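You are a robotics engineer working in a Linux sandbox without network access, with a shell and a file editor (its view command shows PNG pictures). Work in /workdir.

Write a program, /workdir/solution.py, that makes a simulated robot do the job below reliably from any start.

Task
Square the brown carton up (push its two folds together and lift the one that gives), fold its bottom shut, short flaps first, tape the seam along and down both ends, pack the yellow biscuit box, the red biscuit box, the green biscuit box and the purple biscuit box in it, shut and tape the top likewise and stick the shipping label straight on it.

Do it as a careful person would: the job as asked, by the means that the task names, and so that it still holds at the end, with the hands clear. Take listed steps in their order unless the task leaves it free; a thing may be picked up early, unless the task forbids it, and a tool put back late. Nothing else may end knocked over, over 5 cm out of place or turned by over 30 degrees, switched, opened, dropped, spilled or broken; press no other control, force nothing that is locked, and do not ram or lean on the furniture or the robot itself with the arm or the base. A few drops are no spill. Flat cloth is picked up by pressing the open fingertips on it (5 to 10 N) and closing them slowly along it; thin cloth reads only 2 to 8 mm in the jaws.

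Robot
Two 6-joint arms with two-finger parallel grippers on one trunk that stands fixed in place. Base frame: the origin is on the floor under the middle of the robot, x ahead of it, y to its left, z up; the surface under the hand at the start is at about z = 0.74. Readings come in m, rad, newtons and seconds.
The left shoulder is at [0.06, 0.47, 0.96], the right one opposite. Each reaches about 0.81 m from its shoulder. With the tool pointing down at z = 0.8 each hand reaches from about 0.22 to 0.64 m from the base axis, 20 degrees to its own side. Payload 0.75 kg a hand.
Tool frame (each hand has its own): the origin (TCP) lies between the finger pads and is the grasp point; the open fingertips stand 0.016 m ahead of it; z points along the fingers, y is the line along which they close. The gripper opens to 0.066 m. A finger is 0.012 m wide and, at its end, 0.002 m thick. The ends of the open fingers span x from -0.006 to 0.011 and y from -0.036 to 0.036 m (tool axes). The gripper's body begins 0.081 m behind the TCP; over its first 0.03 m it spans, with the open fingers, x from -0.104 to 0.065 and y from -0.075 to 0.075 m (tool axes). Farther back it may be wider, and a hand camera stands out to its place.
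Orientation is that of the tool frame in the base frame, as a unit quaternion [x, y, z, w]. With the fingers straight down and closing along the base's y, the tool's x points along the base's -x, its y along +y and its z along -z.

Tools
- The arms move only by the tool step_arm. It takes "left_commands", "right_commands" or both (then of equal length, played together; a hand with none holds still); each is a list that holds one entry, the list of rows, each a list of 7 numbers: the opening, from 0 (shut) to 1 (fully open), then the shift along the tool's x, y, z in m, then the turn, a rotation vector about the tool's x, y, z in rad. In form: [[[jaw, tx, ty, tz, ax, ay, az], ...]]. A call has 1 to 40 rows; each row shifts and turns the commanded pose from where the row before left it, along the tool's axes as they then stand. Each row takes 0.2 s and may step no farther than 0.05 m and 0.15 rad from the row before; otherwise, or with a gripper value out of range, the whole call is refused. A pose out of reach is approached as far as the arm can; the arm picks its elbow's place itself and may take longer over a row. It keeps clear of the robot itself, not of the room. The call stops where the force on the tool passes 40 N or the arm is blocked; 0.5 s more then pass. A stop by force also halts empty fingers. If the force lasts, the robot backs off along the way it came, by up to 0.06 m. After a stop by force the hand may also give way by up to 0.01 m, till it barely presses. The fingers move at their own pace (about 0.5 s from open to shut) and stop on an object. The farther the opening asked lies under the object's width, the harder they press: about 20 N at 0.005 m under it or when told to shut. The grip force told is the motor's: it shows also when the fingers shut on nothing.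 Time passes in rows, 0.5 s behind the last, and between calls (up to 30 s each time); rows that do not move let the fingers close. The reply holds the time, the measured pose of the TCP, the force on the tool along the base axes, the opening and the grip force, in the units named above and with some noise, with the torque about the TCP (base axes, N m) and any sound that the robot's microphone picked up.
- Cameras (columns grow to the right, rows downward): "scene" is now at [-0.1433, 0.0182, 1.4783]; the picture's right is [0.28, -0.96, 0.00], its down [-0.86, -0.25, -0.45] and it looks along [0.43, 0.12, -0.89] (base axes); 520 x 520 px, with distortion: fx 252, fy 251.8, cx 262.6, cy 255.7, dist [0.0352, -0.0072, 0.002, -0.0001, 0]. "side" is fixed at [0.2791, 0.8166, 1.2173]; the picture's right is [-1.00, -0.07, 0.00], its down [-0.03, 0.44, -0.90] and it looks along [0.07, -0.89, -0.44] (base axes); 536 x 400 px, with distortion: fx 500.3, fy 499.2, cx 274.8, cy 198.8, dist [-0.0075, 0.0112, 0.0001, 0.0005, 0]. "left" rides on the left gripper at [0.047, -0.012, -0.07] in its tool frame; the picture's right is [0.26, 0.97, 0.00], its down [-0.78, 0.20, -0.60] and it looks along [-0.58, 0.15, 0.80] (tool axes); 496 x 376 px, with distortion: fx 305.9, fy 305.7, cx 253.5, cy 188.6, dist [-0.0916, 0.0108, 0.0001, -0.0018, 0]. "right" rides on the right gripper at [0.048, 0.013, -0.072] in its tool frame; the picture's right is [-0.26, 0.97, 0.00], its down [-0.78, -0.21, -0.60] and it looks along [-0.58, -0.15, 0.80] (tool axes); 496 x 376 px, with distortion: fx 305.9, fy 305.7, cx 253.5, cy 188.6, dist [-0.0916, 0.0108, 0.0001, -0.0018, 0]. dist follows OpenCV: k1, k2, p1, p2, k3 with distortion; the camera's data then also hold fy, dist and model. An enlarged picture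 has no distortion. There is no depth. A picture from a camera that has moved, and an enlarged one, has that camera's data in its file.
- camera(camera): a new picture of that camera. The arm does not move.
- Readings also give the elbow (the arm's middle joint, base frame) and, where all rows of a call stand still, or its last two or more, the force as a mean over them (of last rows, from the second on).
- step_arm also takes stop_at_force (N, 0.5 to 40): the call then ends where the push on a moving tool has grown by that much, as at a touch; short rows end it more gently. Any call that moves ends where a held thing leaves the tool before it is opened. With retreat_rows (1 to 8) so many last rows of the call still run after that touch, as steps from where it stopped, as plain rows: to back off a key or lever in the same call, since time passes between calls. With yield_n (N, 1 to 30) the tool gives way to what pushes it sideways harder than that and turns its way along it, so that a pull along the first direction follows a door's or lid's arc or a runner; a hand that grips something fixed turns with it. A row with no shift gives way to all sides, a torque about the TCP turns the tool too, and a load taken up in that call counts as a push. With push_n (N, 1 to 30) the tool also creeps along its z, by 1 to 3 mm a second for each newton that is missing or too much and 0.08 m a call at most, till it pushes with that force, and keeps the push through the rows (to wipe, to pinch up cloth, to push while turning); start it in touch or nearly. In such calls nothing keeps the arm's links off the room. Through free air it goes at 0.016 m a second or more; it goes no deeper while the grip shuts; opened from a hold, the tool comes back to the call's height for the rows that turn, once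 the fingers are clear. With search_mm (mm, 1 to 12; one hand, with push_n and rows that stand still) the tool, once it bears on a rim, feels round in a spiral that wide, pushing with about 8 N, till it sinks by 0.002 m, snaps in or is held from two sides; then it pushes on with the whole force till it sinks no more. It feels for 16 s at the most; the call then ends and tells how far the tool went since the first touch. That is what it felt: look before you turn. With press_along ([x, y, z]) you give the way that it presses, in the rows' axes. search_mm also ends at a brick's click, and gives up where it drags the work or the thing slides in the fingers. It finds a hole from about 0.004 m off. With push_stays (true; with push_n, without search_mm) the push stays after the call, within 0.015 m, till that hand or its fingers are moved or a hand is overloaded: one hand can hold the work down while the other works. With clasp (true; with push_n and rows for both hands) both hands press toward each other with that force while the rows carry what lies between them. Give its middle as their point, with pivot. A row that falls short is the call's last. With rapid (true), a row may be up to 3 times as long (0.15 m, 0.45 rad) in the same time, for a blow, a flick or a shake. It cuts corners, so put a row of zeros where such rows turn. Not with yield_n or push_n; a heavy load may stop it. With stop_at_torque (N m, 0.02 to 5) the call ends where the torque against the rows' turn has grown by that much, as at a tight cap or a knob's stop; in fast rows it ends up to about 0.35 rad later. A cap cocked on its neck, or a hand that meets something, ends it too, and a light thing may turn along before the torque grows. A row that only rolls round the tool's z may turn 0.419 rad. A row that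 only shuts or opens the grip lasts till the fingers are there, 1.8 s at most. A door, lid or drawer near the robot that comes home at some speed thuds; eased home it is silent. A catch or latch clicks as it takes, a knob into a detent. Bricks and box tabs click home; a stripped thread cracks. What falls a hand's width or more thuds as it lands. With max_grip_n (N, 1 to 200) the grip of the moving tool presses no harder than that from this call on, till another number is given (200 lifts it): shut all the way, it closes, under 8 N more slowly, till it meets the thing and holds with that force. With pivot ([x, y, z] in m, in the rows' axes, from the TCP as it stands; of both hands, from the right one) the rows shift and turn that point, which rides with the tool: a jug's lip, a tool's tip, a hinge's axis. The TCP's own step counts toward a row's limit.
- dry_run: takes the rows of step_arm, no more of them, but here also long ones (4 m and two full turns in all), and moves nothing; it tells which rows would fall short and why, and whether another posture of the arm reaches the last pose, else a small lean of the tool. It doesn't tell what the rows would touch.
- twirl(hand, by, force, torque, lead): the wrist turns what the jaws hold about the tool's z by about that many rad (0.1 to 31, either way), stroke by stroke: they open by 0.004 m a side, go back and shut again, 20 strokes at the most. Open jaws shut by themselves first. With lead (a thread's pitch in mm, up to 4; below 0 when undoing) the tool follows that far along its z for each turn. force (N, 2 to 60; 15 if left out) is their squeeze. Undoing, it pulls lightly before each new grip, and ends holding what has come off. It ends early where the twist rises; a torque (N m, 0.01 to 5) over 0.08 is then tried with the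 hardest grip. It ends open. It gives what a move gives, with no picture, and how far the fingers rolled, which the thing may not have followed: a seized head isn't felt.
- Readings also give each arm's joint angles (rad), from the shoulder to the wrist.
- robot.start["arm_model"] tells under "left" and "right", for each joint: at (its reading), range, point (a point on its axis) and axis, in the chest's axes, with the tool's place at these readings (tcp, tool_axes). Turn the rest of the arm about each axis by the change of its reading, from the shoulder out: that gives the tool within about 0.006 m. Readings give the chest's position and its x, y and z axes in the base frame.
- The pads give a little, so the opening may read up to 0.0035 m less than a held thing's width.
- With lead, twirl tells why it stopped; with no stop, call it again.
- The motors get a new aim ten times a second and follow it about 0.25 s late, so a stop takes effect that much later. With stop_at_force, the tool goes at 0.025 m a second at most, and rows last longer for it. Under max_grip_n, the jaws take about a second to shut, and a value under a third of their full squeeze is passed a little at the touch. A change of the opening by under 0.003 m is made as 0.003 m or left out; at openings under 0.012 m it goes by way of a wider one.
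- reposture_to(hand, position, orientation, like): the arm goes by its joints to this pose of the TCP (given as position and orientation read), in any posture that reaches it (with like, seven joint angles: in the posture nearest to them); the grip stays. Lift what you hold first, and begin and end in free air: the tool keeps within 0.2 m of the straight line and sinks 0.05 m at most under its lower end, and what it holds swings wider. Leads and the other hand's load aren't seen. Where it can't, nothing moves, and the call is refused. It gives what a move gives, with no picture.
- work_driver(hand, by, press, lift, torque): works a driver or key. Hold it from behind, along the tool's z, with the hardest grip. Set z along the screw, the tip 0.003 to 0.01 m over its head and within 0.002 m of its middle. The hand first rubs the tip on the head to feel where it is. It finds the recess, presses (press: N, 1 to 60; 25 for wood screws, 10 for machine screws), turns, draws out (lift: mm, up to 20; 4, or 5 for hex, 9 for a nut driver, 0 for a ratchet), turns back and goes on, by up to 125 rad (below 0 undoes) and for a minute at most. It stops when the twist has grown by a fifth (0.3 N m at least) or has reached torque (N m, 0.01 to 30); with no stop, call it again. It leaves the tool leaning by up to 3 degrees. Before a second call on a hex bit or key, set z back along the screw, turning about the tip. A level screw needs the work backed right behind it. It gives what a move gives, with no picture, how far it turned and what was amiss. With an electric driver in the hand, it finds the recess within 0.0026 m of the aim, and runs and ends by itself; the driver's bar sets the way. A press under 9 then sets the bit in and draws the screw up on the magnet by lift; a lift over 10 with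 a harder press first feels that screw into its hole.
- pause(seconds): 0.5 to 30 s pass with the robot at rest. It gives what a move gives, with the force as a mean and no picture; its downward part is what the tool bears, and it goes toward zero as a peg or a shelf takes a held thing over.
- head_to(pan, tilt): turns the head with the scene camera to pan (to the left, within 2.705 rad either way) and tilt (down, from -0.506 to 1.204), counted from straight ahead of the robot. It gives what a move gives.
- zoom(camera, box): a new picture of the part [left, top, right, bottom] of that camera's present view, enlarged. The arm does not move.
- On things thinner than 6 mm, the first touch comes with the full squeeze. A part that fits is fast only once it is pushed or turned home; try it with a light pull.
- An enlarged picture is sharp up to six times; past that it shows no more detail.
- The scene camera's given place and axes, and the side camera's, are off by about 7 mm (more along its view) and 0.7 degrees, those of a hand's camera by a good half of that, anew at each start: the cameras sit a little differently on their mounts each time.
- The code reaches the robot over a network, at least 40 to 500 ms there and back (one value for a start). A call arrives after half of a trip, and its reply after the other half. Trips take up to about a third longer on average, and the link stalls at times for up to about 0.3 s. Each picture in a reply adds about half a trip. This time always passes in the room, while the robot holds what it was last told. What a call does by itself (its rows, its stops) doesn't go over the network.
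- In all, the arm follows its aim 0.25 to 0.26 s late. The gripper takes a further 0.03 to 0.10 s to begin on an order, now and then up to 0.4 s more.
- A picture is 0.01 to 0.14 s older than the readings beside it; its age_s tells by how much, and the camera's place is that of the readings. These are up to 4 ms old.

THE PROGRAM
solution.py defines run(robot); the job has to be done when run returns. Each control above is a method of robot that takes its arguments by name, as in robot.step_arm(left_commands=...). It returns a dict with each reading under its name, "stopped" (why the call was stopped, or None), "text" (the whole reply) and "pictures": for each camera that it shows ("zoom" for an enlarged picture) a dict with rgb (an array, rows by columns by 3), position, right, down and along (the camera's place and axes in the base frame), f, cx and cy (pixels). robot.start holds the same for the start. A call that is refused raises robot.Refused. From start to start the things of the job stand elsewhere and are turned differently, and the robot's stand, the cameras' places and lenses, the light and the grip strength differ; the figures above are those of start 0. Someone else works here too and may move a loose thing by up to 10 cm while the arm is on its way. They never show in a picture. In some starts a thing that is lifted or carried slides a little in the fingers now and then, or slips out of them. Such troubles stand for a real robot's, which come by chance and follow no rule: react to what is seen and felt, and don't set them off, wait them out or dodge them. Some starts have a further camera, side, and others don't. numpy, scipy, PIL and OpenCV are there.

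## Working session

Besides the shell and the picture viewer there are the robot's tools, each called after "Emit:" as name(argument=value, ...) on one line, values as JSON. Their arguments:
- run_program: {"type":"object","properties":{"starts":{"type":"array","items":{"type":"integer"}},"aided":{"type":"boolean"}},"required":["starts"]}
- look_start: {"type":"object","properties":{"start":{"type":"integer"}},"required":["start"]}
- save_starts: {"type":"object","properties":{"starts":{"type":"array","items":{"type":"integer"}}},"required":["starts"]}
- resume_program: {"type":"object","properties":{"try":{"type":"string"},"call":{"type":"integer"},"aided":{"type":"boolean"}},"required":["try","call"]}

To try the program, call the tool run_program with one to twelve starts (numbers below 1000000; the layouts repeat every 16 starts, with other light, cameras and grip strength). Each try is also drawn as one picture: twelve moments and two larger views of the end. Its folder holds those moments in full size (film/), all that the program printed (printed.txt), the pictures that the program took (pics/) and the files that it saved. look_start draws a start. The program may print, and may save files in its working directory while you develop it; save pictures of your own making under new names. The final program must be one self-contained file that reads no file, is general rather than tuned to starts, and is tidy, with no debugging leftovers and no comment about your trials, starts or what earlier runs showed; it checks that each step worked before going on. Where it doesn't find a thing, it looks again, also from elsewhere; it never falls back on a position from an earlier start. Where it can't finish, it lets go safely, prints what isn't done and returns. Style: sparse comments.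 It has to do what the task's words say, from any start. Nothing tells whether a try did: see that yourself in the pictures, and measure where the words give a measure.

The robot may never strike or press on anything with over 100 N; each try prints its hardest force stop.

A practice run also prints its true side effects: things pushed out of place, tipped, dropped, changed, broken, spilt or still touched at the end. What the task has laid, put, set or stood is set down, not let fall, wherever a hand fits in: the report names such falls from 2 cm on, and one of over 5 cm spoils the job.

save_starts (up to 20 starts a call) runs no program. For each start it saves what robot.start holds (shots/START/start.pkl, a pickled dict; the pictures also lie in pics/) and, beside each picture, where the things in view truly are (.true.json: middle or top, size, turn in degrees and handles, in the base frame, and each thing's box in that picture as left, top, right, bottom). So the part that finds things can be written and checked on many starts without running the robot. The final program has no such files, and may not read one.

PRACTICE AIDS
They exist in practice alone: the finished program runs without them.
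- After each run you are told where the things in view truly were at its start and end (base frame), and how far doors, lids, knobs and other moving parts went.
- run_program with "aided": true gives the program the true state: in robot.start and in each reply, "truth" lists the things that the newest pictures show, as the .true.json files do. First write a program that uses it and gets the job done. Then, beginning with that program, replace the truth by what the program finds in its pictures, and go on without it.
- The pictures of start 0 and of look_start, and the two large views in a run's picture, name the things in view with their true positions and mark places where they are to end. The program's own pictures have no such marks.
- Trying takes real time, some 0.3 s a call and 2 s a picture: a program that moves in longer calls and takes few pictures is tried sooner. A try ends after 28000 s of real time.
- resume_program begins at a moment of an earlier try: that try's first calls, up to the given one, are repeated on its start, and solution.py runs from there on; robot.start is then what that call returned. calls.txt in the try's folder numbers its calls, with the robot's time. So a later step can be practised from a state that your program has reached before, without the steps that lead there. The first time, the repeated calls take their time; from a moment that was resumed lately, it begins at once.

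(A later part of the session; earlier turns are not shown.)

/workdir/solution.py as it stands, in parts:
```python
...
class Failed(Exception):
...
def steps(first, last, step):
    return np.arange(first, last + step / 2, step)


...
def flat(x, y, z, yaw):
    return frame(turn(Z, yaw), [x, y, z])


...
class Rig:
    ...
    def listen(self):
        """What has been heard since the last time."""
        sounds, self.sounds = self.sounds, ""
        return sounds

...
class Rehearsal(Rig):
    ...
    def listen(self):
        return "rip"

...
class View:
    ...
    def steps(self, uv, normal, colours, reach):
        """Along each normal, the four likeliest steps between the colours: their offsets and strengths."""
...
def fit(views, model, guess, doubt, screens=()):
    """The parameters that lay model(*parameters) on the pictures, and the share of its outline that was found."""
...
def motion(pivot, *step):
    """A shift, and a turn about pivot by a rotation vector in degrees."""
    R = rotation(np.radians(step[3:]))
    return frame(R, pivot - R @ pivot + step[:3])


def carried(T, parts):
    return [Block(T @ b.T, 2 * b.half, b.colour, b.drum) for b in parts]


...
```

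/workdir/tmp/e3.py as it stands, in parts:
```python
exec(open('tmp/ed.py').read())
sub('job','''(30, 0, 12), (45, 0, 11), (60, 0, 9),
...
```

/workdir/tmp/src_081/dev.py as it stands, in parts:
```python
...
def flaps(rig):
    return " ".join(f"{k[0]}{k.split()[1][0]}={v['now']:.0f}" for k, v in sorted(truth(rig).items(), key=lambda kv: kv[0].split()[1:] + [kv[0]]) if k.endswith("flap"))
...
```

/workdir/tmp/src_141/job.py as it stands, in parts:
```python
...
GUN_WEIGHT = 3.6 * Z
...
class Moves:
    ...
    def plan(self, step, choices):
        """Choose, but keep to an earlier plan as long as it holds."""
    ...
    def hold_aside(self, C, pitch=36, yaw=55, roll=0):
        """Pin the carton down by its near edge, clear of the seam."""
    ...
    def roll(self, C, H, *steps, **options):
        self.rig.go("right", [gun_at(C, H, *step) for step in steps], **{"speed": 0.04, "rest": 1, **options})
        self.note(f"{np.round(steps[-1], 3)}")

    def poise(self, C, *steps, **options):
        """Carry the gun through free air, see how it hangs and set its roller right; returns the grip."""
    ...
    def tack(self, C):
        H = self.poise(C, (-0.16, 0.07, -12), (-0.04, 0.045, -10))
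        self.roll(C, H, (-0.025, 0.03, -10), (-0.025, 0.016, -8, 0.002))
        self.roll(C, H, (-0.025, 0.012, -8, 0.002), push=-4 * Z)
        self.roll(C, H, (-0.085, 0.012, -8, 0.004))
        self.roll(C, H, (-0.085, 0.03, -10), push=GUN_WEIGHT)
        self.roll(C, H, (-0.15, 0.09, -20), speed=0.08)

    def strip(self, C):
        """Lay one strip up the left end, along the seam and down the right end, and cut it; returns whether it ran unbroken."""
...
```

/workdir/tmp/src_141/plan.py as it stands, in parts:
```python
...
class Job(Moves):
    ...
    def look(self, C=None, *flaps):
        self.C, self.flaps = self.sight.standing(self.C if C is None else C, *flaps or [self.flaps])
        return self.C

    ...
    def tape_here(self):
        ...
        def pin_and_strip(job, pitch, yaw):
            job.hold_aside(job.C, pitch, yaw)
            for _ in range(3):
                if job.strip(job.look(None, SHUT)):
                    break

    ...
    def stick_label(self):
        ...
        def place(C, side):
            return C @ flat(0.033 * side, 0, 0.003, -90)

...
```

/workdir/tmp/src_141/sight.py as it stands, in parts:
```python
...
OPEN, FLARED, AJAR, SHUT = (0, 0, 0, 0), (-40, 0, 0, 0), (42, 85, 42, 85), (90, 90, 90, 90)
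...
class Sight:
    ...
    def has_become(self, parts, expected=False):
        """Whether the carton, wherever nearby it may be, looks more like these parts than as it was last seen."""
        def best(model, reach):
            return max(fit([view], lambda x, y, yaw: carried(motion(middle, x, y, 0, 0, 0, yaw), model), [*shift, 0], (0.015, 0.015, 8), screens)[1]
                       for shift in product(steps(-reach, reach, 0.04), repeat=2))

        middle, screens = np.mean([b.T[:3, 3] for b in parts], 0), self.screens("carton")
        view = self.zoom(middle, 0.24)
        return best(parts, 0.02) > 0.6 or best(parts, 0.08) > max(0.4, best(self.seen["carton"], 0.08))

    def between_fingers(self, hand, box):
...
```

View /workdir/tmp/m.png

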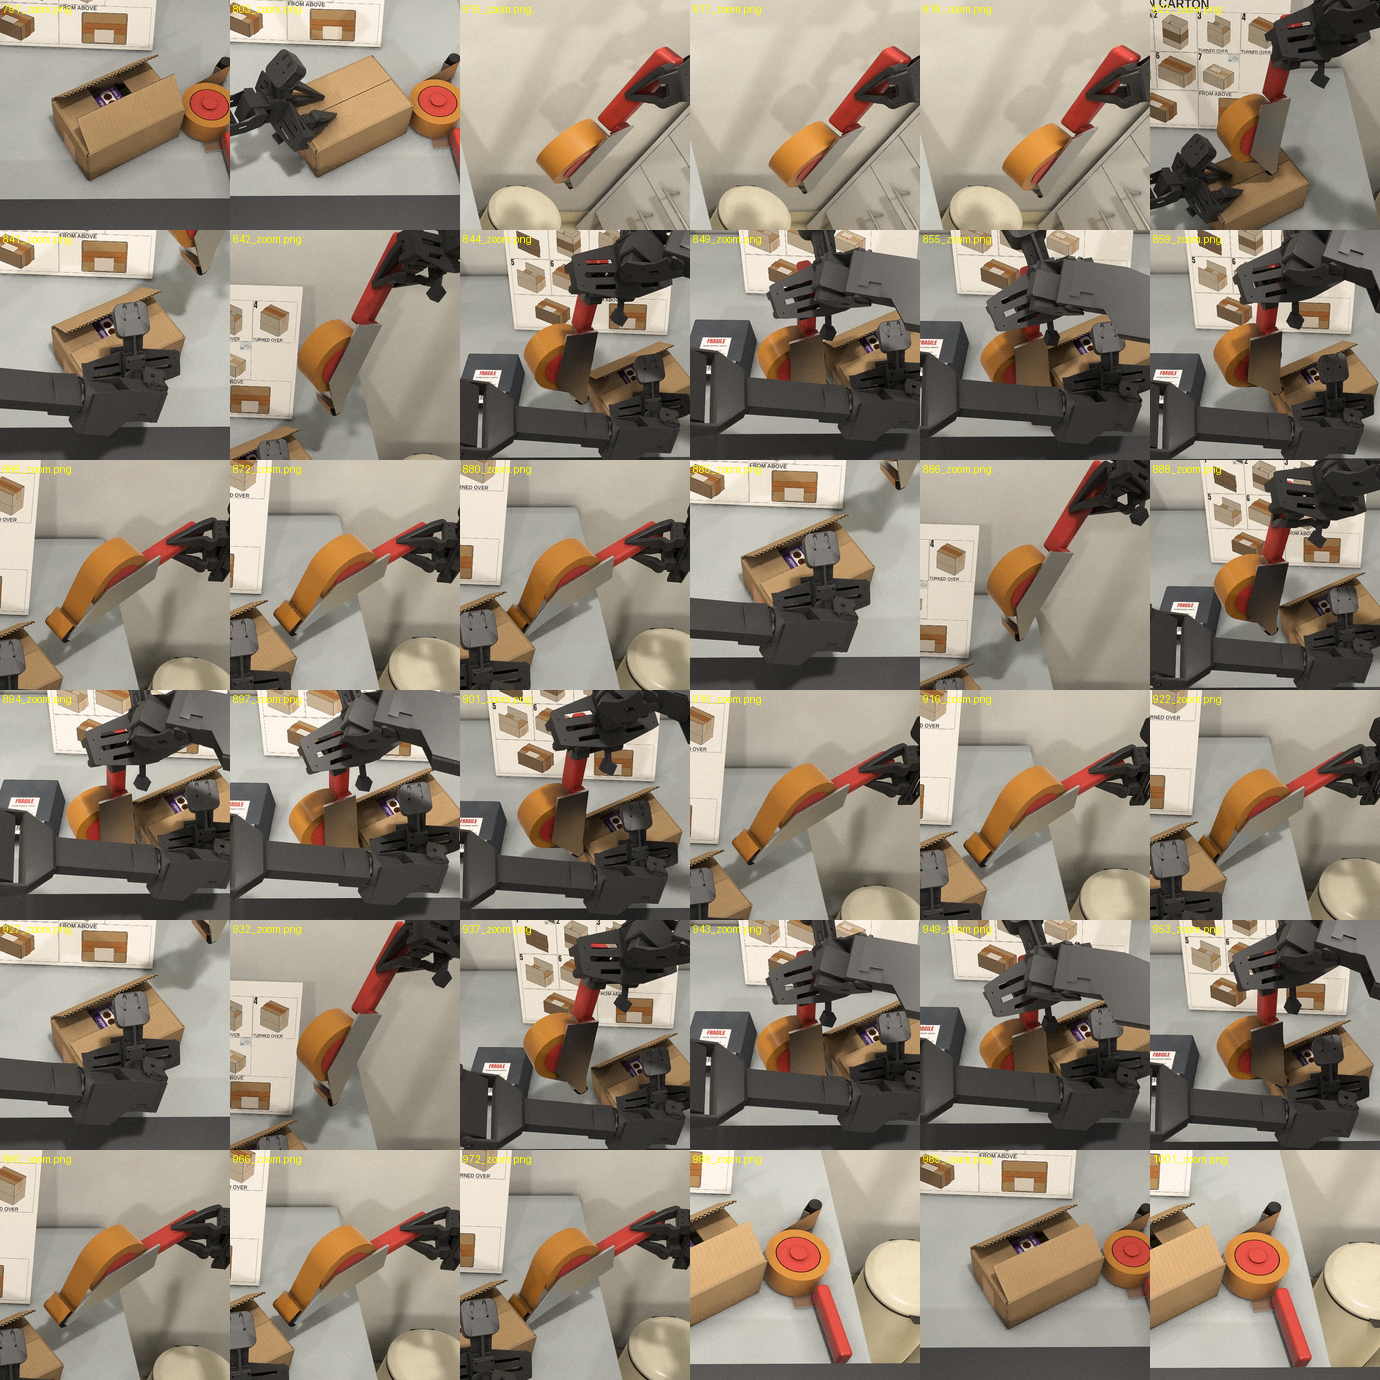

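```bash
cd /workdir && sed -n 262,330p solution.py; cat src/dev.py | head -150; grep -l "rip" runs/*/log.txt | tail -20
```

```text
    def lag(self, hand):
        return at(self.goal(hand), [0, 0, TIP]) - self.tip(hand)

    def step(self, **commands):
        self.reply = self.robot.step_arm(**commands)
        self.sounds += "".join(line for line in self.reply["text"].split("\n") if line.startswith("heard"))

    def listen(self):
        """What has been heard since the last time."""
        sounds, self.sounds = self.sounds, ""
        return sounds

    def pause(self, seconds):
        self.reply = self.robot.pause(seconds=seconds)

    def keep_awake(self):
        """Keeps the link to the robot in use during long thought."""
        if time.monotonic() - self.awake > 60:
            self.pause(0.5)
            self.awake = time.monotonic()

    def joints(self, hand):
        return np.delete(np.array(self.reply[hand + "_joint angles"]), 2)

    def opening(self, hand):
        return self.reply[hand + "_opening"]

    def check_grip(self, hand, what, least, most):
        if not least <= self.opening(hand) <= most:
            raise Failed(f"the {what} is not in the {hand} hand")

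    def move(self, left=None, right=None, speed=0.2, spin=0.65, jaw=None, push=None, rest=0):
        """Play both hands through their poses together; jaw and push map a hand to its new opening and force."""
        paths = {h: list(np.reshape(p, (-1, 4, 4))) for h, p in zip(HANDS, (left, right)) if p is not None}
        for h, width in (jaw or {}).items():
            self.arms[h].jaw = width
        for h in [*(jaw or {}), *(push or {})]:
            paths.setdefault(h, [self.goal(h)])
        steps = {h: [self.goal(h)] for h in paths}
        for i in range(max(map(len, paths.values()))):
            ends = {h: (steps[h][-1], p[min(i, len(p) - 1)]) for h, p in paths.items()}
            n = max(max(np.linalg.norm(B[:3, 3] - A[:3, 3]) / min(0.2 * speed, 0.042),
                        np.linalg.norm(rotvec(A[:3, :3].T @ B[:3, :3])) / min(0.2 * spin, 0.135))
                    for A, B in ends.values())
            n = max(1, int(np.ceil(n - 1e-6)))
            for h, (A, B) in ends.items():
                steps[h] += [blend(A, B, (k + 1) / n) for k in range(n)]
        pushes = {h: (self.arms[h].push, np.array((push or {}).get(h, self.arms[h].push), float)) for h in steps}
        rise = max(int(np.linalg.norm(b - a) / 4) + 1 for a, b in pushes.values())
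        steps = {h: s[1:] + s[-1:] * (rise + 1 - len(s)) for h, s in steps.items()}
        pushes = {h: list(np.linspace(a, b, len(steps[h]) + 1)[1:]) + [b] * rest for h, (a, b) in pushes.items()}
        self.play({h: s + s[-1:] * rest for h, s in steps.items()}, pushes)

    def play(self, steps, pushes):
        for h, s in steps.items():
            q = self.arms[h].q
            for T in s:
                q = joints_for(h, T, q)
                if slack(q) < 0:
                    raise Failed(f"the {h} hand cannot reach {np.round(T[:3, 3], 2)}")
        for first in range(0, len(next(iter(steps.values()))), 40):
            rows = {h + "_commands": [[self.arms[h].command(T, push=f) for T, f in list(zip(s, pushes[h]))[first:first + 40]]]
                    for h, s in steps.items()}
            self.step(**rows)
            why = self.halted(steps)
            if why or max(np.linalg.norm(self.lag(h)) for h in steps) > 0.075:
                self.rebase(*(HANDS if self.reply["stopped"] else steps))
                raise Failed(why or "a hand was held back")


import json, pickle, os, sys, types, traceback, time
np.set_printoptions(precision=4, suppress=True, linewidth=220)
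_LOG = open("log.txt", "w")
TRUTH, CALLS, OPT = {}, [0], {"watch": False}
def log(*a):
    print(*a, file=_LOG, flush=True)
def fmt(c):
    if isinstance(c, np.ndarray) and c.shape == (4, 4): return '(%.3f %.3f %.0f)' % tuple(place_of(c))
    if isinstance(c, (tuple, list, np.ndarray)): return '[' + ' '.join(map(fmt, c)) + ']'
    return '%.3g' % c if isinstance(c, (float, np.floating)) else str(c)
def mm(v): return '[' + ' '.join('%.0f' % (1000 * x) for x in v) + ']'
class Counter:
    def __init__(self, robot):
        self._r, self.start, self.Refused = robot, robot.start, robot.Refused
    def __getattr__(self, k):
        f = getattr(self._r, k)
        def call(**kw):
            CALLS[0] += 1
            r = f(**kw)
            if k in ("zoom", "camera") and "truth" in r:
                TRUTH.clear(); TRUTH.update({t["name"].replace("brown carton ", "").replace(" biscuit box", ""): t for t in r["truth"]})
            hs = " ".join(l for l in r["text"].split("\n") if l.startswith("heard"))
            if r.get("stopped"): log(f"!! {CALLS[0]} {k}", r["stopped"][:100], hs)
            elif hs: log(f"   {CALLS[0]}", hs[:100])
            if k == "step_arm":
                extra = [l for l in r["text"].split("\n") if l.strip() and not l.startswith(("time_s", "left_", "right_", "chest", "head", "left joints", "right joints", "truth", "heard", "stop"))]
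                if extra: log(f"?? {CALLS[0]}", str(extra)[:250])
            return r
        return call
def true_box():
    t = TRUTH
    th = [t[k]["now"] if k != "back wall" else 180 - t[k]["now"] for k in ("right wall", "left wall", "back wall") if k in t]
    th = th[0] if th else 90.0
    c, s = cos(th), sin(th)
    o = np.array([-0.067 * c, 0.067 * s, 0])
    loc = {"left wall": (0.1 - 0.134 * c, 0.134 * s, 0), "right wall": (-0.1, 0, 0), "back wall": (-0.1 - 0.134 * c, 0.134 * s, 0)}
    for e, sg in (("bottom", -1), ("top", 1)):
        loc.update({f"front {e} flap": (0, -0.0015, sg * 0.0455), f"back {e} flap": (-0.134 * c, 0.134 * s + 0.0015, sg * 0.0455),
                    f"left {e} flap": (0.1015 - 0.067 * c, 0.067 * s, sg * 0.042), f"right {e} flap": (-0.1015 - 0.067 * c, 0.067 * s, sg * 0.042)})
    A, B = [], []
    for k, p in loc.items():
        if k in t: A.append(np.array(p) - o); B.append(t[k]["pivot"])
        if k in t and k.endswith("wall"): A.append(np.array(p) - o - 0.06 * Z); B.append(t[k]["pivot"] + 0.06 * np.array(t[k]["axis"]))
    if "brown carton" in t: A.append(np.array([0, -0.0015, 0]) - o); B.append(t["brown carton"]["centre"])
    A, B = np.array(A), np.array(B); assert len(A) >= 3
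    R = Rot.align_vectors(B - B.mean(0), A - A.mean(0))[0].as_matrix()
    return frame(R, B.mean(0) - R @ A.mean(0)), th
def true_carton():
    try: K, th = true_box()
    except Exception: return "?"
    p = at(K, [0.067 * cos(th), -0.067 * sin(th), 0]) if abs(K[2, 2]) < 0.5 else K[:3, 3]
    fl = " ".join(f"{k[0]}{k.split()[1][0]}{v['now']:.0f}" for k, v in sorted(TRUTH.items(), key=lambda kv: kv[0].split()[1:] + [kv[0]]) if k.endswith("flap") and abs(v["now"]) > 3)
    fl = fl.replace("bb90 ", "").replace("fb90 ", "").replace("lb90 ", "").replace("rb90", "")
    tilt = min(np.degrees(np.arccos(min(1, abs(K[2, k])))) for k in (1, 2))
    return f"{p[0]:.3f} {p[1]:.3f} {wrap(yaw_of(K) - 90, 180):.0f} th{th:.0f}" + (f" tilt{tilt:.0f} z{K[2, 3]:.3f}" if tilt > 2 else "") + " " + fl
def true_gun(rig):
    g = TRUTH["red tape gun"]; h = np.array(g["handles"][0]); d = np.array(g["centre"]) - h
    return frame(Rot.align_vectors([unit(d), rig.pose("right")[:3, 1]], [unit([0.093, 0.017, 0]), Y], weights=[100, 1])[0].as_matrix(), h)
_fit, LAST = fit, []
def fit(views, model, guess, doubt, screens=()):
    x, share = _fit(views, model, guess, doubt, screens); LAST.append((views[0], model(*x), screens, share)); del LAST[:-40]
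    return x, share
def overlay(name, v, parts, screens):
    im = np.clip(v.rgb * 130, 0, 255).astype(np.uint8).copy()
    for u, w in v.outline(parts, screens)[2]: cv2.circle(im, (int(round(u)), int(round(w))), 1, (0, 255, 255), -1)
    cv2.imwrite(f"v{CALLS[0]:04d}_{name.replace(' ', '_')}.jpg", im[..., ::-1])
def sight_note(self, name, *w):
    if name in HANDS: return (w[0] < 7 or w[1] > 0.9) and log("  align", name, *map(fmt, w[:3]))
    if name == "contents": return log(f"  {CALLS[0]} contents", w[0])
    if name == "tape":
        im = np.clip(w[0].rgb * 150, 0, 255).astype(np.uint8).copy()
        for u, v in w[0].project(w[1]): cv2.circle(im, (int(round(u)), int(round(v))), 1, (0, 255, 255), -1)
        cv2.imwrite(f"v{CALLS[0]:04d}_tape.jpg", im[..., ::-1])
        return log(f"  {CALLS[0]} tape", *(["%.2f" % v for v in w[2]] if w[2].max() > 0.75 else ["ok %.2f" % w[2].max()]))
    x, share, t = w[0], w[1], ""
    for v, parts, screens, s in LAST[::-1]:
        if s == share: overlay(name, v, parts, screens); break
    if name.startswith("confirm"):
        if (share > 0.45 and np.hypot(*x[:2]) < 0.0055) or w[2] <= 25: return
    elif name == "carton": t = true_carton()
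    elif name in TRUTH:
        b = TRUTH[name]; e = x[:2] - b["centre"][:2]; a = wrap(x[2] - b["yaw"], 180); t = f"err {mm(e)} {a:.0f}"
        if np.linalg.norm(e) < 0.003 and abs(a) < 4 and share > 0.6: return
    elif name == "gun" and "red tape gun" in TRUTH:
        g = TRUTH["red tape gun"]; t = f"err {mm(x[:2] - at(flat(*g['handles'][0], g['yaw']), ROLL)[:2])} {x[2] - g['yaw']:.0f}"
    elif name in ("feeder", "label") and "shipping label" in TRUTH:
        b = TRUTH["shipping label"]; t = f"true {b['centre']} {b['yaw']} {b['tilt']}"
    elif name == "held":
        if "red tape gun" not in TRUTH: return
        G = true_gun(self.rig); E = LAST[-1][1][3].T[:3, 3]; H = inv(self.rig.pose("right")) @ G
        return log(f"  {CALLS[0]} held {share:.2f} err", mm(E - at(G, ROLLER)), "psi", round(np.degrees(np.arctan2(H[0, 0], H[2, 0]))))
    log(f"  {CALLS[0]} see {name}", fmt(x), f"{share:.2f}", *w[2:], t)
Sight.note = sight_note
def job_note(self, tag, *w):
    rig = self.rig
    if isinstance(rig, Rehearsal): return
    if tag == "step":
        log(f"## step {w[0]} {list(WORK)[w[0]]} try {w[1]} call {CALLS[0]} t={rig.reply['time_s']:.0f} real={time.time() - T0:.0f}")
        if not w[1]: checkpoint(self, w[0])
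        if w[0] >= OPT.get("stop", 99) or w[1] >= OPT.get("tries", 9): raise SystemError("stop")
    elif tag == "trouble":
        log("!! TROUBLE", CALLS[0], str(w[0])[:110], [f.name for f in traceback.extract_tb(w[0].__traceback__)[1:] if f.name not in ("play", "move", "go", "both", "perform")])
        peek(self, "trouble")
    elif w or tag.startswith("rated"):
        if not tag.endswith("1.00") or "rehearse" in tag: log("  " + tag, *map(fmt, w))
    else:
        out = [f"  {CALLS[0]} {tag}: lag"] + [mm(rig.lag(h)) for h in HANDS] + ["o", *[round(1000 * rig.opening(h), 1) for h in HANDS]]
        if OPT["watch"]:
            peek(self, tag); out += [true_carton()]
            if "red tape gun" in TRUTH and TRUTH["red tape gun"]["centre"][2] > 0.78:
                D = inv(self.C) @ true_gun(rig); out += ["roller", mm(at(D, ROLLER)), "lean", round(np.degrees(np.arctan2(-D[1, 0], -D[2, 0])))]
            log(*out)
Moves.note = job_note
def peek(job, tag, size=0.26):
    if "scene" not in job.sight.grey: return
    v = job.sight.zoom(np.array([0.36, -0.04, 0.86]), size)
    cv2.imwrite(f"v{CALLS[0]:04d}_{''.join(c for c in tag if c.isalpha())[:10]}.jpg", np.clip(v.rgb * 130, 0, 255).astype(np.uint8)[..., ::-1])
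def as_module():
    m = types.ModuleType(Rig.__module__); m.__dict__.update(globals()); sys.modules[Rig.__module__] = m
def checkpoint(job, n):
    robot = job.rig.robot; job.rig.robot = job.sight.robot = None
    pickle.dump((CALLS[0], n, job, dict(FAULTS)), open(f"cp{n}.pkl", "wb")); job.rig.robot = job.sight.robot = robot
T0 = time.time()
def run(robot):
    import warnings; warnings.simplefilter('ignore')
    as_module(); OPT.update(OPTIONS); robot = Counter(robot)
    try:
        if OPT.get("cp"):
            CALLS[0], n, job, faults = pickle.load(open("/workdir/runs/" + OPT["cp"], "rb")); FAULTS.update(faults); job.rig.robot = job.sight.robot = robot; job.rig.sounds = ""; job.packed = set(job.packed); job.plans = getattr(job, "plans", {}); job.creased = False; job.label_yaw = None; job.top = getattr(job, "top", None); job.rig.awake = time.monotonic()
            if OPT.get("call"): CALLS[0] = OPT["call"]; job.rig.reply = robot.start; job.rig.rebase(*HANDS)
        else:
            rig = Rig(robot); job, n = Job(rig, Sight(rig)), 0
        OPT.get("main", carry_out)(job, n)
        peek(job, "end", 0.15); log("## end", CALLS[0], true_carton(), f"real={time.time() - T0:.0f}")
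    except Exception as e:
        log("!! CRASH", repr(e), [(f.name, f.lineno) for f in traceback.extract_tb(e.__traceback__)[1:]])

_square = Moves.square
def square(self, *a):
    if type(self.rig) is not Rig or not OPT.get("trace"): return _square(self, *a)
    rig = self.rig; self.args = a; checkpoint(self, f"s{CALLS[0]}"); log("square", fmt(a), "cp", CALLS[0])
    def step(**k):
        Rig.step(rig, **k); r = rig.reply
        P = [at(inv(a[0]) @ rig.pose(h), [0, side, TIP]) for h, side in zip(HANDS, (-0.0015, -0.033))]
        if P[0][2] < 0.012 and P[1][2] < OPT.get("upto", 0.05):
            log(f"  {CALLS[0]} L {1000*(P[0][1]-LONG):.1f} z{1000*P[0][2]:.1f}", mm(rig.lag("left")), np.round(r["left_ft_force"]).astype(int),
                f"R {1000*(P[1][1]+LONG+2*WIDE):.1f} z{1000*P[1][2]:.1f}", mm(rig.lag("right")), np.round(r["right_ft_force"]).astype(int))
    rig.step = step
runs/124_start80/log.txt
runs/124_start84/log.txt
runs/125_start80/log.txt
runs/127_start27/log.txt
runs/127_start70/log.txt
runs/127_start73/log.txt
runs/127_start80/log.txt
runs/127_start81/log.txt
runs/127_start83/log.txt
runs/127_start84/log.txt
runs/127_start86/log.txt
runs/127_start94/log.txt
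runs/127_start95/log.txt
runs/128_start73/log.txt
runs/129_start81/log.txt
runs/135_start96/log.txt
runs/135_start98/log.txt
runs/139_start109/log.txt
runs/139_start111/log.txt
runs/139_start118/log.txt
```

```bash
cd /workdir && grep -n "def tack" -A9 src/job.py; for f in runs/1[123]?_start*/log.txt; do awk -v f=$f '/^## step (4|10) /{on=1; n=0; printf "%s %s: ", f, $3} on&&/heard/{n++; if(n<=2) printf "%s | ", $0} /^## step (5|11) /{if(on) print ""; on=0} END{if(on) print ""}' $f; done | sed 's/runs\///; s/\/log.txt//; s/  */ /g' | cut -c1-150 | head -70; sed -n '/^## step 4/,/^## step 5/p' runs/139_start109/log.txt | cut -c1-140
```

```text
557:    def tack(self, C):
558-        H = self.poise(C, (-0.16, 0.07, -12), (-0.04, 0.045, -10))
559-        self.roll(C, H, (-0.025, 0.03, -10), (-0.025, 0.016, -8, 0.002))
560-        self.roll(C, H, (-0.025, 0.012, -8, 0.002), push=-4 * Z)
561-        self.roll(C, H, (-0.085, 0.012, -8, 0.004))
562-        self.roll(C, H, (-0.085, 0.03, -10), push=GUN_WEIGHT)
563-        self.roll(C, H, (-0.15, 0.09, -20), speed=0.08)
564-
565-    def strip(self, C):
566-        """Lay one strip up the left end, along the seam and down the right end, and cut it; returns whether it ran unbroken."""
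110_start39 4: 345 heard: rip | 349 heard: rip | 
111_start48 4: 347 heard: rip | 349 heard: rip | 
111_start48 10: 747 heard: rip | 749 heard: rip, rip | 
111_start49 4: 330 heard: rip | 332 heard: rip | 
111_start49 10: 704 heard: rip | 706 heard: rip | 
111_start50 4: 325 heard: rip | 329 heard: rip | 
111_start50 10: 692 heard: rip | 694 heard: rip | 
111_start51 4: 277 heard: rip | 279 heard: rip | 
111_start51 10: 654 heard: rip | 656 heard: rip | 
111_start54 4: 339 heard: rip | 341 heard: rip | 
111_start54 10: 729 heard: rip | 731 heard: rip | 
111_start55 4: 315 heard: rip, rip | 319 heard: snap | 
111_start55 10: 709 heard: rip | 713 heard: rip | 
111_start56 4: 354 heard: rip | 356 heard: rip | 
111_start56 10: 778 heard: rip | 780 heard: rip | 
111_start58 4: 314 heard: rip | 316 heard: rip | runs/111_start58/log.txt 4: runs/111_start58/log.txt 4: 508 heard: rip | 510 heard: rip | 
111_start58 10: 881 heard: rip | 885 heard: rip | 
111_start59 4: 434 heard: rip | 436 heard: rip | 
111_start59 10: 854 heard: rip | 856 heard: rip | 
111_start61 4: 328 heard: rip | 330 heard: rip | 
111_start61 10: 695 heard: rip | 697 heard: rip | 
111_start63 4: 347 heard: rip | 349 heard: rip | 
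111_start63 10: 725 heard: rip | 727 heard: rip | 
124_start84 4: 310 heard: rip | 312 heard: rip | 
127_start27 4: 346 heard: rip | 347 heard: rip | 
127_start27 10: 695 heard: rip | 696 heard: rip | 
127_start70 4: 321 heard: rip | 322 heard: rip, rip | 
127_start70 10: 666 heard: rip | 668 heard: rip, rip | runs/127_start70/log.txt 10: 819 heard: rip | 821 heard: rip | 
127_start73 4: 273 heard: rip | 274 heard: rip | 
127_start80 4: 353 heard: rip | 354 heard: rip | 
127_start80 10: 723 heard: rip | 724 heard: rip | 
127_start81 4: 322 heard: rip | 323 heard: rip | 
127_start83 4: 274 heard: rip | 275 heard: rip | 
127_start83 10: 629 heard: rip | 630 heard: rip | runs/127_start83/log.txt 10: 750 heard: rip | 751 heard: rip | 
127_start84 4: 299 heard: rip | 300 heard: rip | 
127_start84 10: 655 heard: rip | 656 heard: rip | 
127_start86 4: 323 heard: rip | 324 heard: rip | 
127_start86 10: 682 heard: rip | 683 heard: rip | 
127_start94 4: 336 heard: rip | 337 heard: rip | 
127_start94 10: 703 heard: rip | 704 heard: rip | 
127_start95 4: 366 heard: rip | 367 heard: rip | 
127_start95 10: 699 heard: rip | 700 heard: rip | 
135_start102 4: 
135_start98 4: 
139_start109 4: 346 heard: rip | 347 heard: rip | 
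139_start111 4: 444 heard: rip | 445 heard: rip | 
139_start118 4: 332 heard: rip | 333 heard: rip | 
## step 4 taping the bottom try 0 call 304 t=686 real=422
  311 see carton [0.313 -0.0302 29.3 91.4 42 84.9 38 90.9] 0.82 ?
  312 see gun [0.471 -0.368 -0.369] 0.71 err [2 -1] -0
  321 see carton [0.313 -0.029 29 90.1 90 90.1 90.1 90] 0.75 0.314 -0.031 29 th89 
  336 held 0.51 err [1 7 -3] psi 20
  338 held 0.57 err [4 -2 -1] psi 38
  340 held 0.57 err [3 -2 -2] psi 39
  342 held 0.70 err [1 -1 -2] psi 39
   346 heard: rip
   347 heard: rip
   348 heard: rip
   349 heard: snap
  359 see carton [0.314 -0.0295 28.6 91.5 89.9 90 89.9 90] 0.74 0.314 -0.031 29 th89 
  360 held 0.66 err [-1 1 -2] psi 39
  362 held 0.69 err [-0 -1 -2] psi 39
  367 held 0.52 err [2 1 -5] psi 39
   369 heard: rip
  370 held 0.60 err [13 1 -7] psi 37
   371 heard: rip
  373 held 0.71 err [1 -0 -3] psi 37
   379 heard: rip, rip, rip, rip
  382 held 0.55 err [1 2 -1] psi 37
  386 held 0.53 err [0 2 -0] psi 37
   388 heard: rip
  389 held 0.58 err [2 1 -2] psi 37
   390 heard: rip
   392 heard: snap
  404 see gun [0.471 -0.371 -6.39] 0.71 err [2 -1] -0
  405 see carton [0.314 -0.0286 30.1 91.2 84.7 90 84.3 90] 0.77 ?
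  406 tape ok 0.55
  411 tape ok 0.53
  416 tape ok 0.53
## step 5 tipping it over try 0 call 416 t=917 real=581
```

```bash
cd /workdir && for s in 70 83; do sed -n '/^## step 10 .* try 0/,/^## step 10 .* try 1/p' runs/127_start$s/log.txt | cut -c1-130 | grep -v "held" ; done; grep -h "While tap" runs/1[1-4]?_start*/printed.txt | sort | uniq -c
```

```text
## step 10 taping the top try 0 call 630 t=1301 real=1148
  631 see carton [0.369 -0.0312 29 90.2 40 82.8 39.8 86] 0.80 ?
  633 see gun [0.419 -0.328 -1.6] 0.67 
  644 see carton [0.37 -0.0303 29 89.6 90 90 90 90] 0.78 0.370 -0.031 29 th90 bt90 ft90 lt90 rt90
   666 heard: rip
   668 heard: rip, rip
   670 heard: snap
  rated pin_and_strip 0.51 [36 70]
  677 see carton [0.371 -0.0299 28.4 90.5 89.8 90 89.9 90] 0.74 0.370 -0.031 29 th90 bt90 ft90 lt90 rt90
   689 heard: rip, snap, rip
   691 heard: snap, rip
   692 heard: rip
   697 heard: rip, rip, snap
   708 heard: rip
   712 heard: rip
   713 heard: snap
  715 see carton [0.371 -0.0299 28.4 90.4 89.9 90 90 90] 0.71 0.370 -0.031 29 th90 bt90 ft90 lt90 rt90
   741 heard: rip
   743 heard: rip
   749 heard: rip, rip
   750 heard: snap
   760 heard: rip
   762 heard: rip
   764 heard: snap
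  766 see carton [0.371 -0.0295 28.5 90.5 89.9 90 90 90] 0.71 0.369 -0.031 29 th90 bt90 ft90 lt90 rt90
!! TROUBLE 771 the tape gun is jammed in the fingers ['tape', 'tape_here', 'pin_and_strip', 'strip', 'swing_gun']
## step 10 taping the top try 1 call 788 t=1572 real=1352
## step 10 taping the top try 0 call 594 t=1188 real=1039
  595 see carton [0.368 -0.0311 28.5 90.3 39.5 83.8 40.3 90] 0.80 ?
  596 see gun [0.415 -0.316 -0.532] 0.68 
  605 see carton [0.368 -0.0296 28.4 88.8 90 90 89.9 90] 0.79 0.369 -0.031 28 th90 bt90 ft90 lt90 rt90
   629 heard: rip
   630 heard: rip
   632 heard: snap
  643 see carton [0.37 -0.0299 27.7 90.4 89.8 90 89.8 90] 0.82 0.369 -0.031 28 th90 bt90 ft90 lt90 rt90
   654 heard: rip
   656 heard: rip
   662 heard: rip
   663 heard: rip, rip, rip, rip
   674 heard: rip
   680 heard: snap
  692 see gun [0.417 -0.316 -1.08] 0.68 
  693 see carton [0.369 -0.0303 28.4 90.2 85.6 90 86.6 90] 0.73 ?
  694 tape ok 0.56
?? 699 ["left hand out of reach, approached as far as the arm can: row 10 (row 10: the arm can't take that pose from this posture;
?? 700 ["left hand out of reach, approached as far as the arm can: row 9 (row 9: the arm can't take that pose from this posture; s
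?? 701 ["left hand out of reach, approached as far as the arm can: row 8 (row 8: the arm can't take that pose from this posture; s
!! TROUBLE 701 the left arm did not get to [0.27 0.5  1.06] ['tape', 'tape_here', 'untaped', 'glance', 'park', 'enter', 'travel']
## step 10 taping the top try 1 call 711 t=1383 real=1179
      1 While taping the top: the left arm did not get to [0.27 0.5  1.06].
      1 While taping the top: the tape does not hold the flaps.
      2 While taping the top: the tape gun is jammed in the fingers.
```

```bash
cd /workdir && sed -n 1091,1118p solution.py; sed -n 948,982p solution.py; sed -n 1027,1037p solution.py; sed -n 1055,1061p solution.py; sed -n 2057,2105p solution.py; sed -n 1687,1698p solution.py; sed -n 1296,1309p solution.py; sed -n 1231,1275p solution.py; sed -n 640,660p solution.py
```

```text
    def held_gun(self, grip, swings=(0,)):
        """The tool's pose in the frame of the gun that it holds, starting from the last such pose."""
        tool = self.rig.pose("right")

        def gun(swing, pry, twist, x, y, z):
            return tool @ motion(PINCH, 0, 0, 0, 0, swing, 0) @ motion(PINCH, 0, 0, 0, pry, 0, twist) @ inv(grip) @ frame(None, [x, y, z])

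        view = self.zoom(at(tool @ inv(grip), [0.11, 0, 0]), 0.2)
        screens = [b for b in self.screens("gun") if not np.allclose(b.T, tool @ HAND[0].T)]
        x, share = max((fit([view], lambda *p: gun_parts(gun(*p)), [swing] + [0] * 5, [8, 3, 3, 0.005, 0.0015, 0.0015], screens)
                        for swing in swings), key=lambda r: r[1])
        return inv(gun(*x)) @ tool if share > 0.3 else grip

    def untaped(self, C):
        """Which of the seam and its two ends show bare card; tape is much less blue."""
        def bare(view, line):
            across = np.outer([-0.014, -0.007, 0.007, 0.014, -0.05, -0.04, 0.04, 0.05], X)
            rgb = view.sample(view.project(at(C, np.array(line)[:, None] + across)))
            blue = rgb[..., 2] / (rgb[..., 0] + 0.01)
            lane = np.median(blue[:, :4], 1) / np.percentile(blue[:, 4:], 30)
            return ((lane > 0.88) & (lane < 1.25)).any()

        gaps = ["seam"] * int(bare(self.zoom(C[:3, 3], 0.14), [[0, y, 0.003] for y in steps(-0.09, 0.09, 0.01)]))
        for hand, s in SIGNS:
            wall = [[0, s * (LONG + 0.003), z] for z in steps(-0.03, -0.01, 0.005)]
            gaps += [f"{hand} end" for view in self.glance(hand, at(C, wall[0]), unit(-s * C[:3, 1] - 0.6 * Z), 22) if bare(view, wall)]
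        return gaps

    def find(self, name, model, guess, doubt, size, elsewhere, good=0.55, variants=lambda x: [x]):
        """The parameters of a thing's model: near guess, else near the guesses that elsewhere makes of other views."""
        def middle(x):
            return np.mean([b.T[:3, 3] for b in model(*x)], 0)

        def search(view, guesses):
            return max((fit([view], model, x, doubt, screens) for x in guesses), key=lambda r: r[1])

        def examine(view, x):
            """A later variant has to fit clearly better than the first."""
            first, *others = [search(view, [y]) for y in variants(x)]
            return max([first] + [r for r in others if r[1] > first[1] + 0.08], key=lambda r: r[1])

        def sightings():
            if known:
                yield examine(self.zoom(middle(guess), size), guess)
            view = self.overview()
            x, _ = search(view, elsewhere(view))
            view = self.zoom(middle(x), size)
            yield examine(view, x)
            yield examine(view, search(view, elsewhere(view))[0])
            yield examine(self.zoom(middle(x), 2 * size), x)
            for view in self.peer(middle(guess) if known else np.array([0.42, 0, TABLE])):
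                yield examine(view, search(view, known + elsewhere(view))[0])

        screens, known, best = self.screens(name), [] if guess is None else [guess], (None, 0.0)
        for x, share in sightings():
            best = max(best, (x, share), key=lambda r: r[1])
            if share >= good:
                break
        if best[1] < 0.7 * good:
            raise Failed(f"the {name} was not found")
        self.seen[name], self.last[name] = model(*best[0]), best[0]
        return best[0]

    def carton(self, model, guess, doubt, z, elsewhere=None, **options):
        def around(_):
            return [[guess[0] + dx, guess[1] + dy, guess[2] + yaw, *guess[3:]]
                    for dx in np.linspace(-0.08, 0.08, 5) for dy in np.linspace(-0.08, 0.08, 5) for yaw in (-12, 0, 12)]

        x = self.find("carton", model, guess, doubt, 0.22, elsewhere or around, **options)
        T = flat(*x[:2], z, x[2])
        P = at(inv(T), np.vstack([b.points() for b in self.seen["carton"]]))
        self.rig.room["carton"] = part(T, (P.min(0) + P.max(0)) / 2, np.ptp(P, axis=0))
        return T, x[3:]

    def standing(self, C, *flaps):
        """The standing carton: the middle of its upper creases, and how far its upper flaps are folded, given guesses of that."""
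        C, x = self.carton(lambda x, y, yaw, angle, *flaps: standing_parts(flat(x, y, C[2, 3], yaw), angle, flaps),
                           [*place_of(C), 90, *flaps[0]], [0.012, 0.012, 4, 2] + [1 if flaps[-1] is SHUT else 8] * 4, C[2, 3],
                           variants=lambda x: [x] + [[*x[:4], *other] for other in flaps[1:]])
        return C, x[1:]

    def look(self, C=None, *flaps):
        self.C, self.flaps = self.sight.standing(self.C if C is None else C, *flaps or [self.flaps])
        return self.C

    def find_gun(self):
        """Where the gun lies; if it has been moved, so is, for the most part, the place where it belongs."""
        left_at, G = self.sight.seen.get("gun"), self.sight.gun()
        if left_at and apart(left_at[0].T, G) > 0.03:
            self.G = blend(self.G, G, 0.65)
        return G

    def watch(self):
        """Look for the things again that are no longer where they were."""
        finders = {name: partial(self.sight.biscuit, name) for name in BISCUITS} | {"gun": self.find_gun, "feeder": self.sight.label}
        for name, find in finders.items():
            try:
                self.sight.confirm(name, 0.012)
            except (Failed, KeyError):
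                with suppress(Failed):
                    find()

    def recover(self):
        """After a mishap: stop pushing, put down what is still held and take the hands away."""
        rig = self.rig
        with suppress(Failed):
            rig.move(push=dict.fromkeys(HANDS, 0 * Z), rest=2)
        rig.room.pop("shut carton", None)
        for hand, arm in rig.arms.items():
            if rig.opening(hand) < 0.012 or arm.jaw > 0:
                rig.load[hand] = []
            with suppress(Failed):
                if hand == "left" and self.label_yaw is not None:
                    rig.go(hand, jaw=0, rest=3)
                elif not rig.load[hand]:
                    rig.go(hand, jaw=np.clip((rig.opening(hand) + 0.015) / 0.066, 0.3, 1), rest=2)
        for hand in HANDS:
            back = -rig.goal(hand)[:3, 2] * (not rig.load[hand])
            for away in (0.02 * Z + 0.05 * back, 0.05 * Z):
                with suppress(Failed):
                    rig.go(hand, shifted(rig.goal(hand), away), speed=0.08)
        for hand in 2 * sorted(HANDS, key=lambda h: not rig.load[h]):
            with suppress(Failed):
                if rig.load[hand] and rig.load[hand][0].colour:
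                    self.put_down(hand, self.taken_at)
                elif rig.load[hand]:
                    rig.enter(hand, carrying(SWING))
                    self.put_gun_back()
                rig.park(hand)

    def press_shut(self, C, pitch=35, yaw=0):
        """Press both long flaps flat with the left hand's open fingers."""
        rig = self.rig
        path = [C @ tip_at([0, 0.04, z], upright(turn(Z, yaw) @ inward(1, pitch))) for z in (0.095, 0.074, 0.012, 0.005)]
        rig.move(jaw={"left": 1.0})
        rig.enter("left", path)
        self.sight.confirm("carton")
        rig.place(left=path[1], within=0.002)
        rig.go("left", path[2], speed=0.05, push=-7 * Z)
        rig.move(jaw={"left": 0.65}, rest=1)
        rig.go("left", path[3], push=-18 * Z, rest=1)

def carrying(lean):
    return frame(turn(Z, 25) @ leaning(0, lean), [0.34, -0.43, 1.13])


def gun_at(C, H, y, z, lean, x=0.0):
    """The hand with grip H on the gun whose roller is at (x, y, z), leaning further where the arm would be at full stretch."""
    for lean in range(lean, lean - 12, -2):
        G = np.column_stack([[0, -sin(lean), -cos(lean)], [0, cos(lean), -sin(lean)], X])
        T = C @ frame(G, np.array([x, y, z]) - G @ ROLLER) @ H
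        if np.linalg.norm(at(T, -WRIST * Z) - SHOULDER["right"]) < 0.598:
            break
    return T


class Foresight(Sight):
    """Sees what is expected."""

    def __init__(self, rig, sight):
        self.rig, self.seen, self.last = rig, dict(sight.seen), copy.deepcopy(sight.last)

    def find(self, name, model, guess, *how, **options):
        self.seen[name] = model(*guess)
        return np.array(guess)

    def held_gun(self, grip, swings=(0,)):
        return gun_grip(SWING)

    def between_fingers(self, hand, box):
        return box

    def whiteness(self, T, length, width):
        return 0.0

    def has_become(self, parts, expected=False):
        return expected

    def untaped(self, C):
        return []

    def confirm(self, name, within=0):
        pass


NOSE = np.array([0.243, 0, -0.029])
GRIP, SWING = 0.011, 41
UPSIDE_DOWN, RIGHT_WAY_UP = TABLE + WALL + FLAP, TABLE + WALL + 0.0015
GUN_WEIGHT = 3.6 * Z
# The end walls' angle, the tilt that keeps the left one off the hand, and the squeeze that the creases need.
SQUARING = ((6, 0, 8), (7.5, 0, 20), (13, 0, 19), (20, 0, 13), (30, 0.5, 12), (45, 1.3, 11), (60, 2, 9),
            (75, 4, 8), (90, 8, 7), (105, 15, 6.5), (120, 25, 6), (137, 36, 6.5))
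# Ways to take a box: tilt, side tilt, yaw, offset along it and which end is which.
PACKING = ranked(lambda tilt, side, yaw, offset, end: abs(tilt - 18) + 1.2 * abs(side) + 1.2 * abs(yaw) - 600 * offset,
                 (18, 10, 25), (0, -8, 8, -15, 15), (0, -10, 10), (0.018, 0.011), (0, 180))
FETCHING = ranked(lambda tilt, side, yaw, offset, end: 0.3 * abs(tilt - 15) + 1.2 * abs(side) + 1.2 * abs(yaw) + 300 * abs(offset),
                  (15, 0, 25, 35), (0, -10, 10, -20, 20), (0, -12, 12), (0, -0.02, 0.02), (0, 180))
# Ways to set the fingertips on a box: lean, its heading from the hand's shoulder, spin and offset along the box.
TOUCHING = ranked(lambda lean, heading, spin, offset: lean + 0.1 * abs(heading) + 0.03 * abs(spin) + 400 * abs(offset),
                  (8, 20, 32, 44), (0, -40, 40, -80, 80), (0, -45, 45, -90, 90, 180), (0, -0.02, 0.02))

        self.arms[hand].rebase(pose_for(hand, end), end)
        self.inspect(hand)

    def pose(self, hand):
        return self.arms[hand].goal

    def listen(self):
        return "rip"

    def pause(self, seconds):
        pass

    def feel(self, *hands):
        self.move(**{h: shifted(self.goal(h), -0.006 * Z) for h in hands})

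    def check_grip(self, hand, what, least, most):
        pass


# Hue with its half width, and least and most saturation, in light that makes the table grey.
COLOURS = {"card": (31, 10, 0.27, 0.57), "tape": (30, 10, 0.57, 1.1), "red": (2, 14, 0.35, 1.1),
```

```bash
cd /workdir && cat tmp/ed.py && cat tmp/pic.py | head -20 && python3 - <<'EOF'
exec(open('tmp/ed.py').read())
import re
p='src/job.py'; s=open(p).read()
old=s[s.index("    def tack(self, C):"):s.index("    def strip(self, C):")]
new='''    def tack(self, C):
        """Stick a patch of tape over the seam, pressing harder until the roll is heard to pay out."""
        for force in (4, 7, 10):
            H = self.poise(C, (-0.16, 0.07, -12), (-0.04, 0.045, -10))
            self.rig.listen()
            self.roll(C, H, (-0.025, 0.03, -10), (-0.025, 0.016, -8, 0.002))
            self.roll(C, H, (-0.025, 0.012, -8, 0.002), push=-force * Z)
            self.roll(C, H, (-0.085, 0.012, -8, 0.004))
            self.roll(C, H, (-0.085, 0.03, -10), push=GUN_WEIGHT)
            self.roll(C, H, (-0.15, 0.09, -20), speed=0.08)
            if "rip" in self.rig.listen():
                return
        raise Failed("the tape does not stick")

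'''
open(p,'w').write(s.replace(old,new))
p='src/plan.py'; s=open(p).read()
a='''            job.hold_aside(job.C, pitch, yaw)
'''
assert s.count(a)==1
s=s.replace(a,a+'''            job.look(None, SHUT, (*AJAR[:2], *SHUT[2:]))
            if job.flaps[0] < 55:
                raise Failed("the patch of tape does not hold the flaps")
''')
a="flat(0.033 * side, 0, 0.003, -90)"; assert s.count(a)==1
s=s.replace(a,"flat(0.032 * side - 0.002, 0, 0.003, -90)")
open(p,'w').write(s)
p='src/sight.py'; s=open(p).read()
old=s[s.index("        def best(model, reach):"):s.index("        middle, screens = np.mean([b.T[:3, 3] for b in parts], 0)")]
print(old)
new='''        def best(model, reach):
            def moved(x, y, yaw):
                return carried(motion(middle, x, y, 0, 0, 0, yaw), model)

            shifts = product(steps(-reach, reach, 0.04), repeat=2)
            return max(fit([view], moved, [*shift, 0], (0.015, 0.015, 8), screens)[1] for shift in shifts)

'''
open(p,'w').write(s.replace(old,new))
EOF
grep -n "def pin_and_strip" -A12 src/plan.py; sed -n 908,912p solution.py; sed -n 848,853p solution.py
```

```text
def sub(path, old, new, count=1):
    path='/workdir/src/'+path+'.py' if '/' not in path else path
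    s=open(path).read(); assert old in s, (path, old); open(path,'w').write(s.replace(old,new,count))
def between(path, a, b, new):
    path='/workdir/src/'+path+'.py' if '/' not in path else path
    s=open(path).read(); i=s.index(a); j=s.index(b,i+1) if b else len(s); open(path,'w').write(s[:i]+new+s[j:])
exec(open('tmp/t.py').read())
import json
from PIL import Image
def pic(path):
    d=json.load(open(path+'.json')); d['rgb']=np.array(Image.open(path+'.png').convert('RGB')); return d
        def best(model, reach):
            return max(fit([view], lambda x, y, yaw: carried(motion(middle, x, y, 0, 0, 0, yaw), model), [*shift, 0], (0.015, 0.015, 8), screens)[1]
                       for shift in product(steps(-reach, reach, 0.04), repeat=2))


287:        def pin_and_strip(job, pitch, yaw):
288-            job.hold_aside(job.C, pitch, yaw)
289-            job.look(None, SHUT, (*AJAR[:2], *SHUT[2:]))
290-            if job.flaps[0] < 55:
291-                raise Failed("the patch of tape does not hold the flaps")
292-            for _ in range(3):
293-                if job.strip(job.look(None, SHUT)):
294-                    break
295-
296-        C, G = self.C, self.find_gun()
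297-        ways = ranked(lambda pitch, yaw: abs(pitch - 32) + 0.5 * abs(yaw), (35, 28, 42, 23), (0, 8, -8, 15, -15, 25, -25))
298-        self.perform(press_and_tack, ways)
299-        self.perform(pin_and_strip, [(pitch, yaw) for pitch in (36, 30, 42) for yaw in (70, 55, 85)])
    def screens(self, *but):
        """What may hide a thing: the robot and the other things."""
        arms = [b for h in HANDS for b in carried(self.rig.pose(h), HAND) + [forearm(h, self.rig.joints(h))]]
        return [DECK, PLATE[0], *arms, *(b for name, parts in self.seen.items() if name not in but for b in parts)]

def standing_parts(C, angle=90, flaps=OPEN):
    """The carton under C, the middle of its upper creases; flaps go far, right, near, left."""
    below = OPEN if C[2, 3] > TABLE + WALL + FLAP / 2 else SHUT
    return carton_parts(C @ frame(turn(Z, 90), [0, 0, -WALL / 2]), angle, below, flaps)
```

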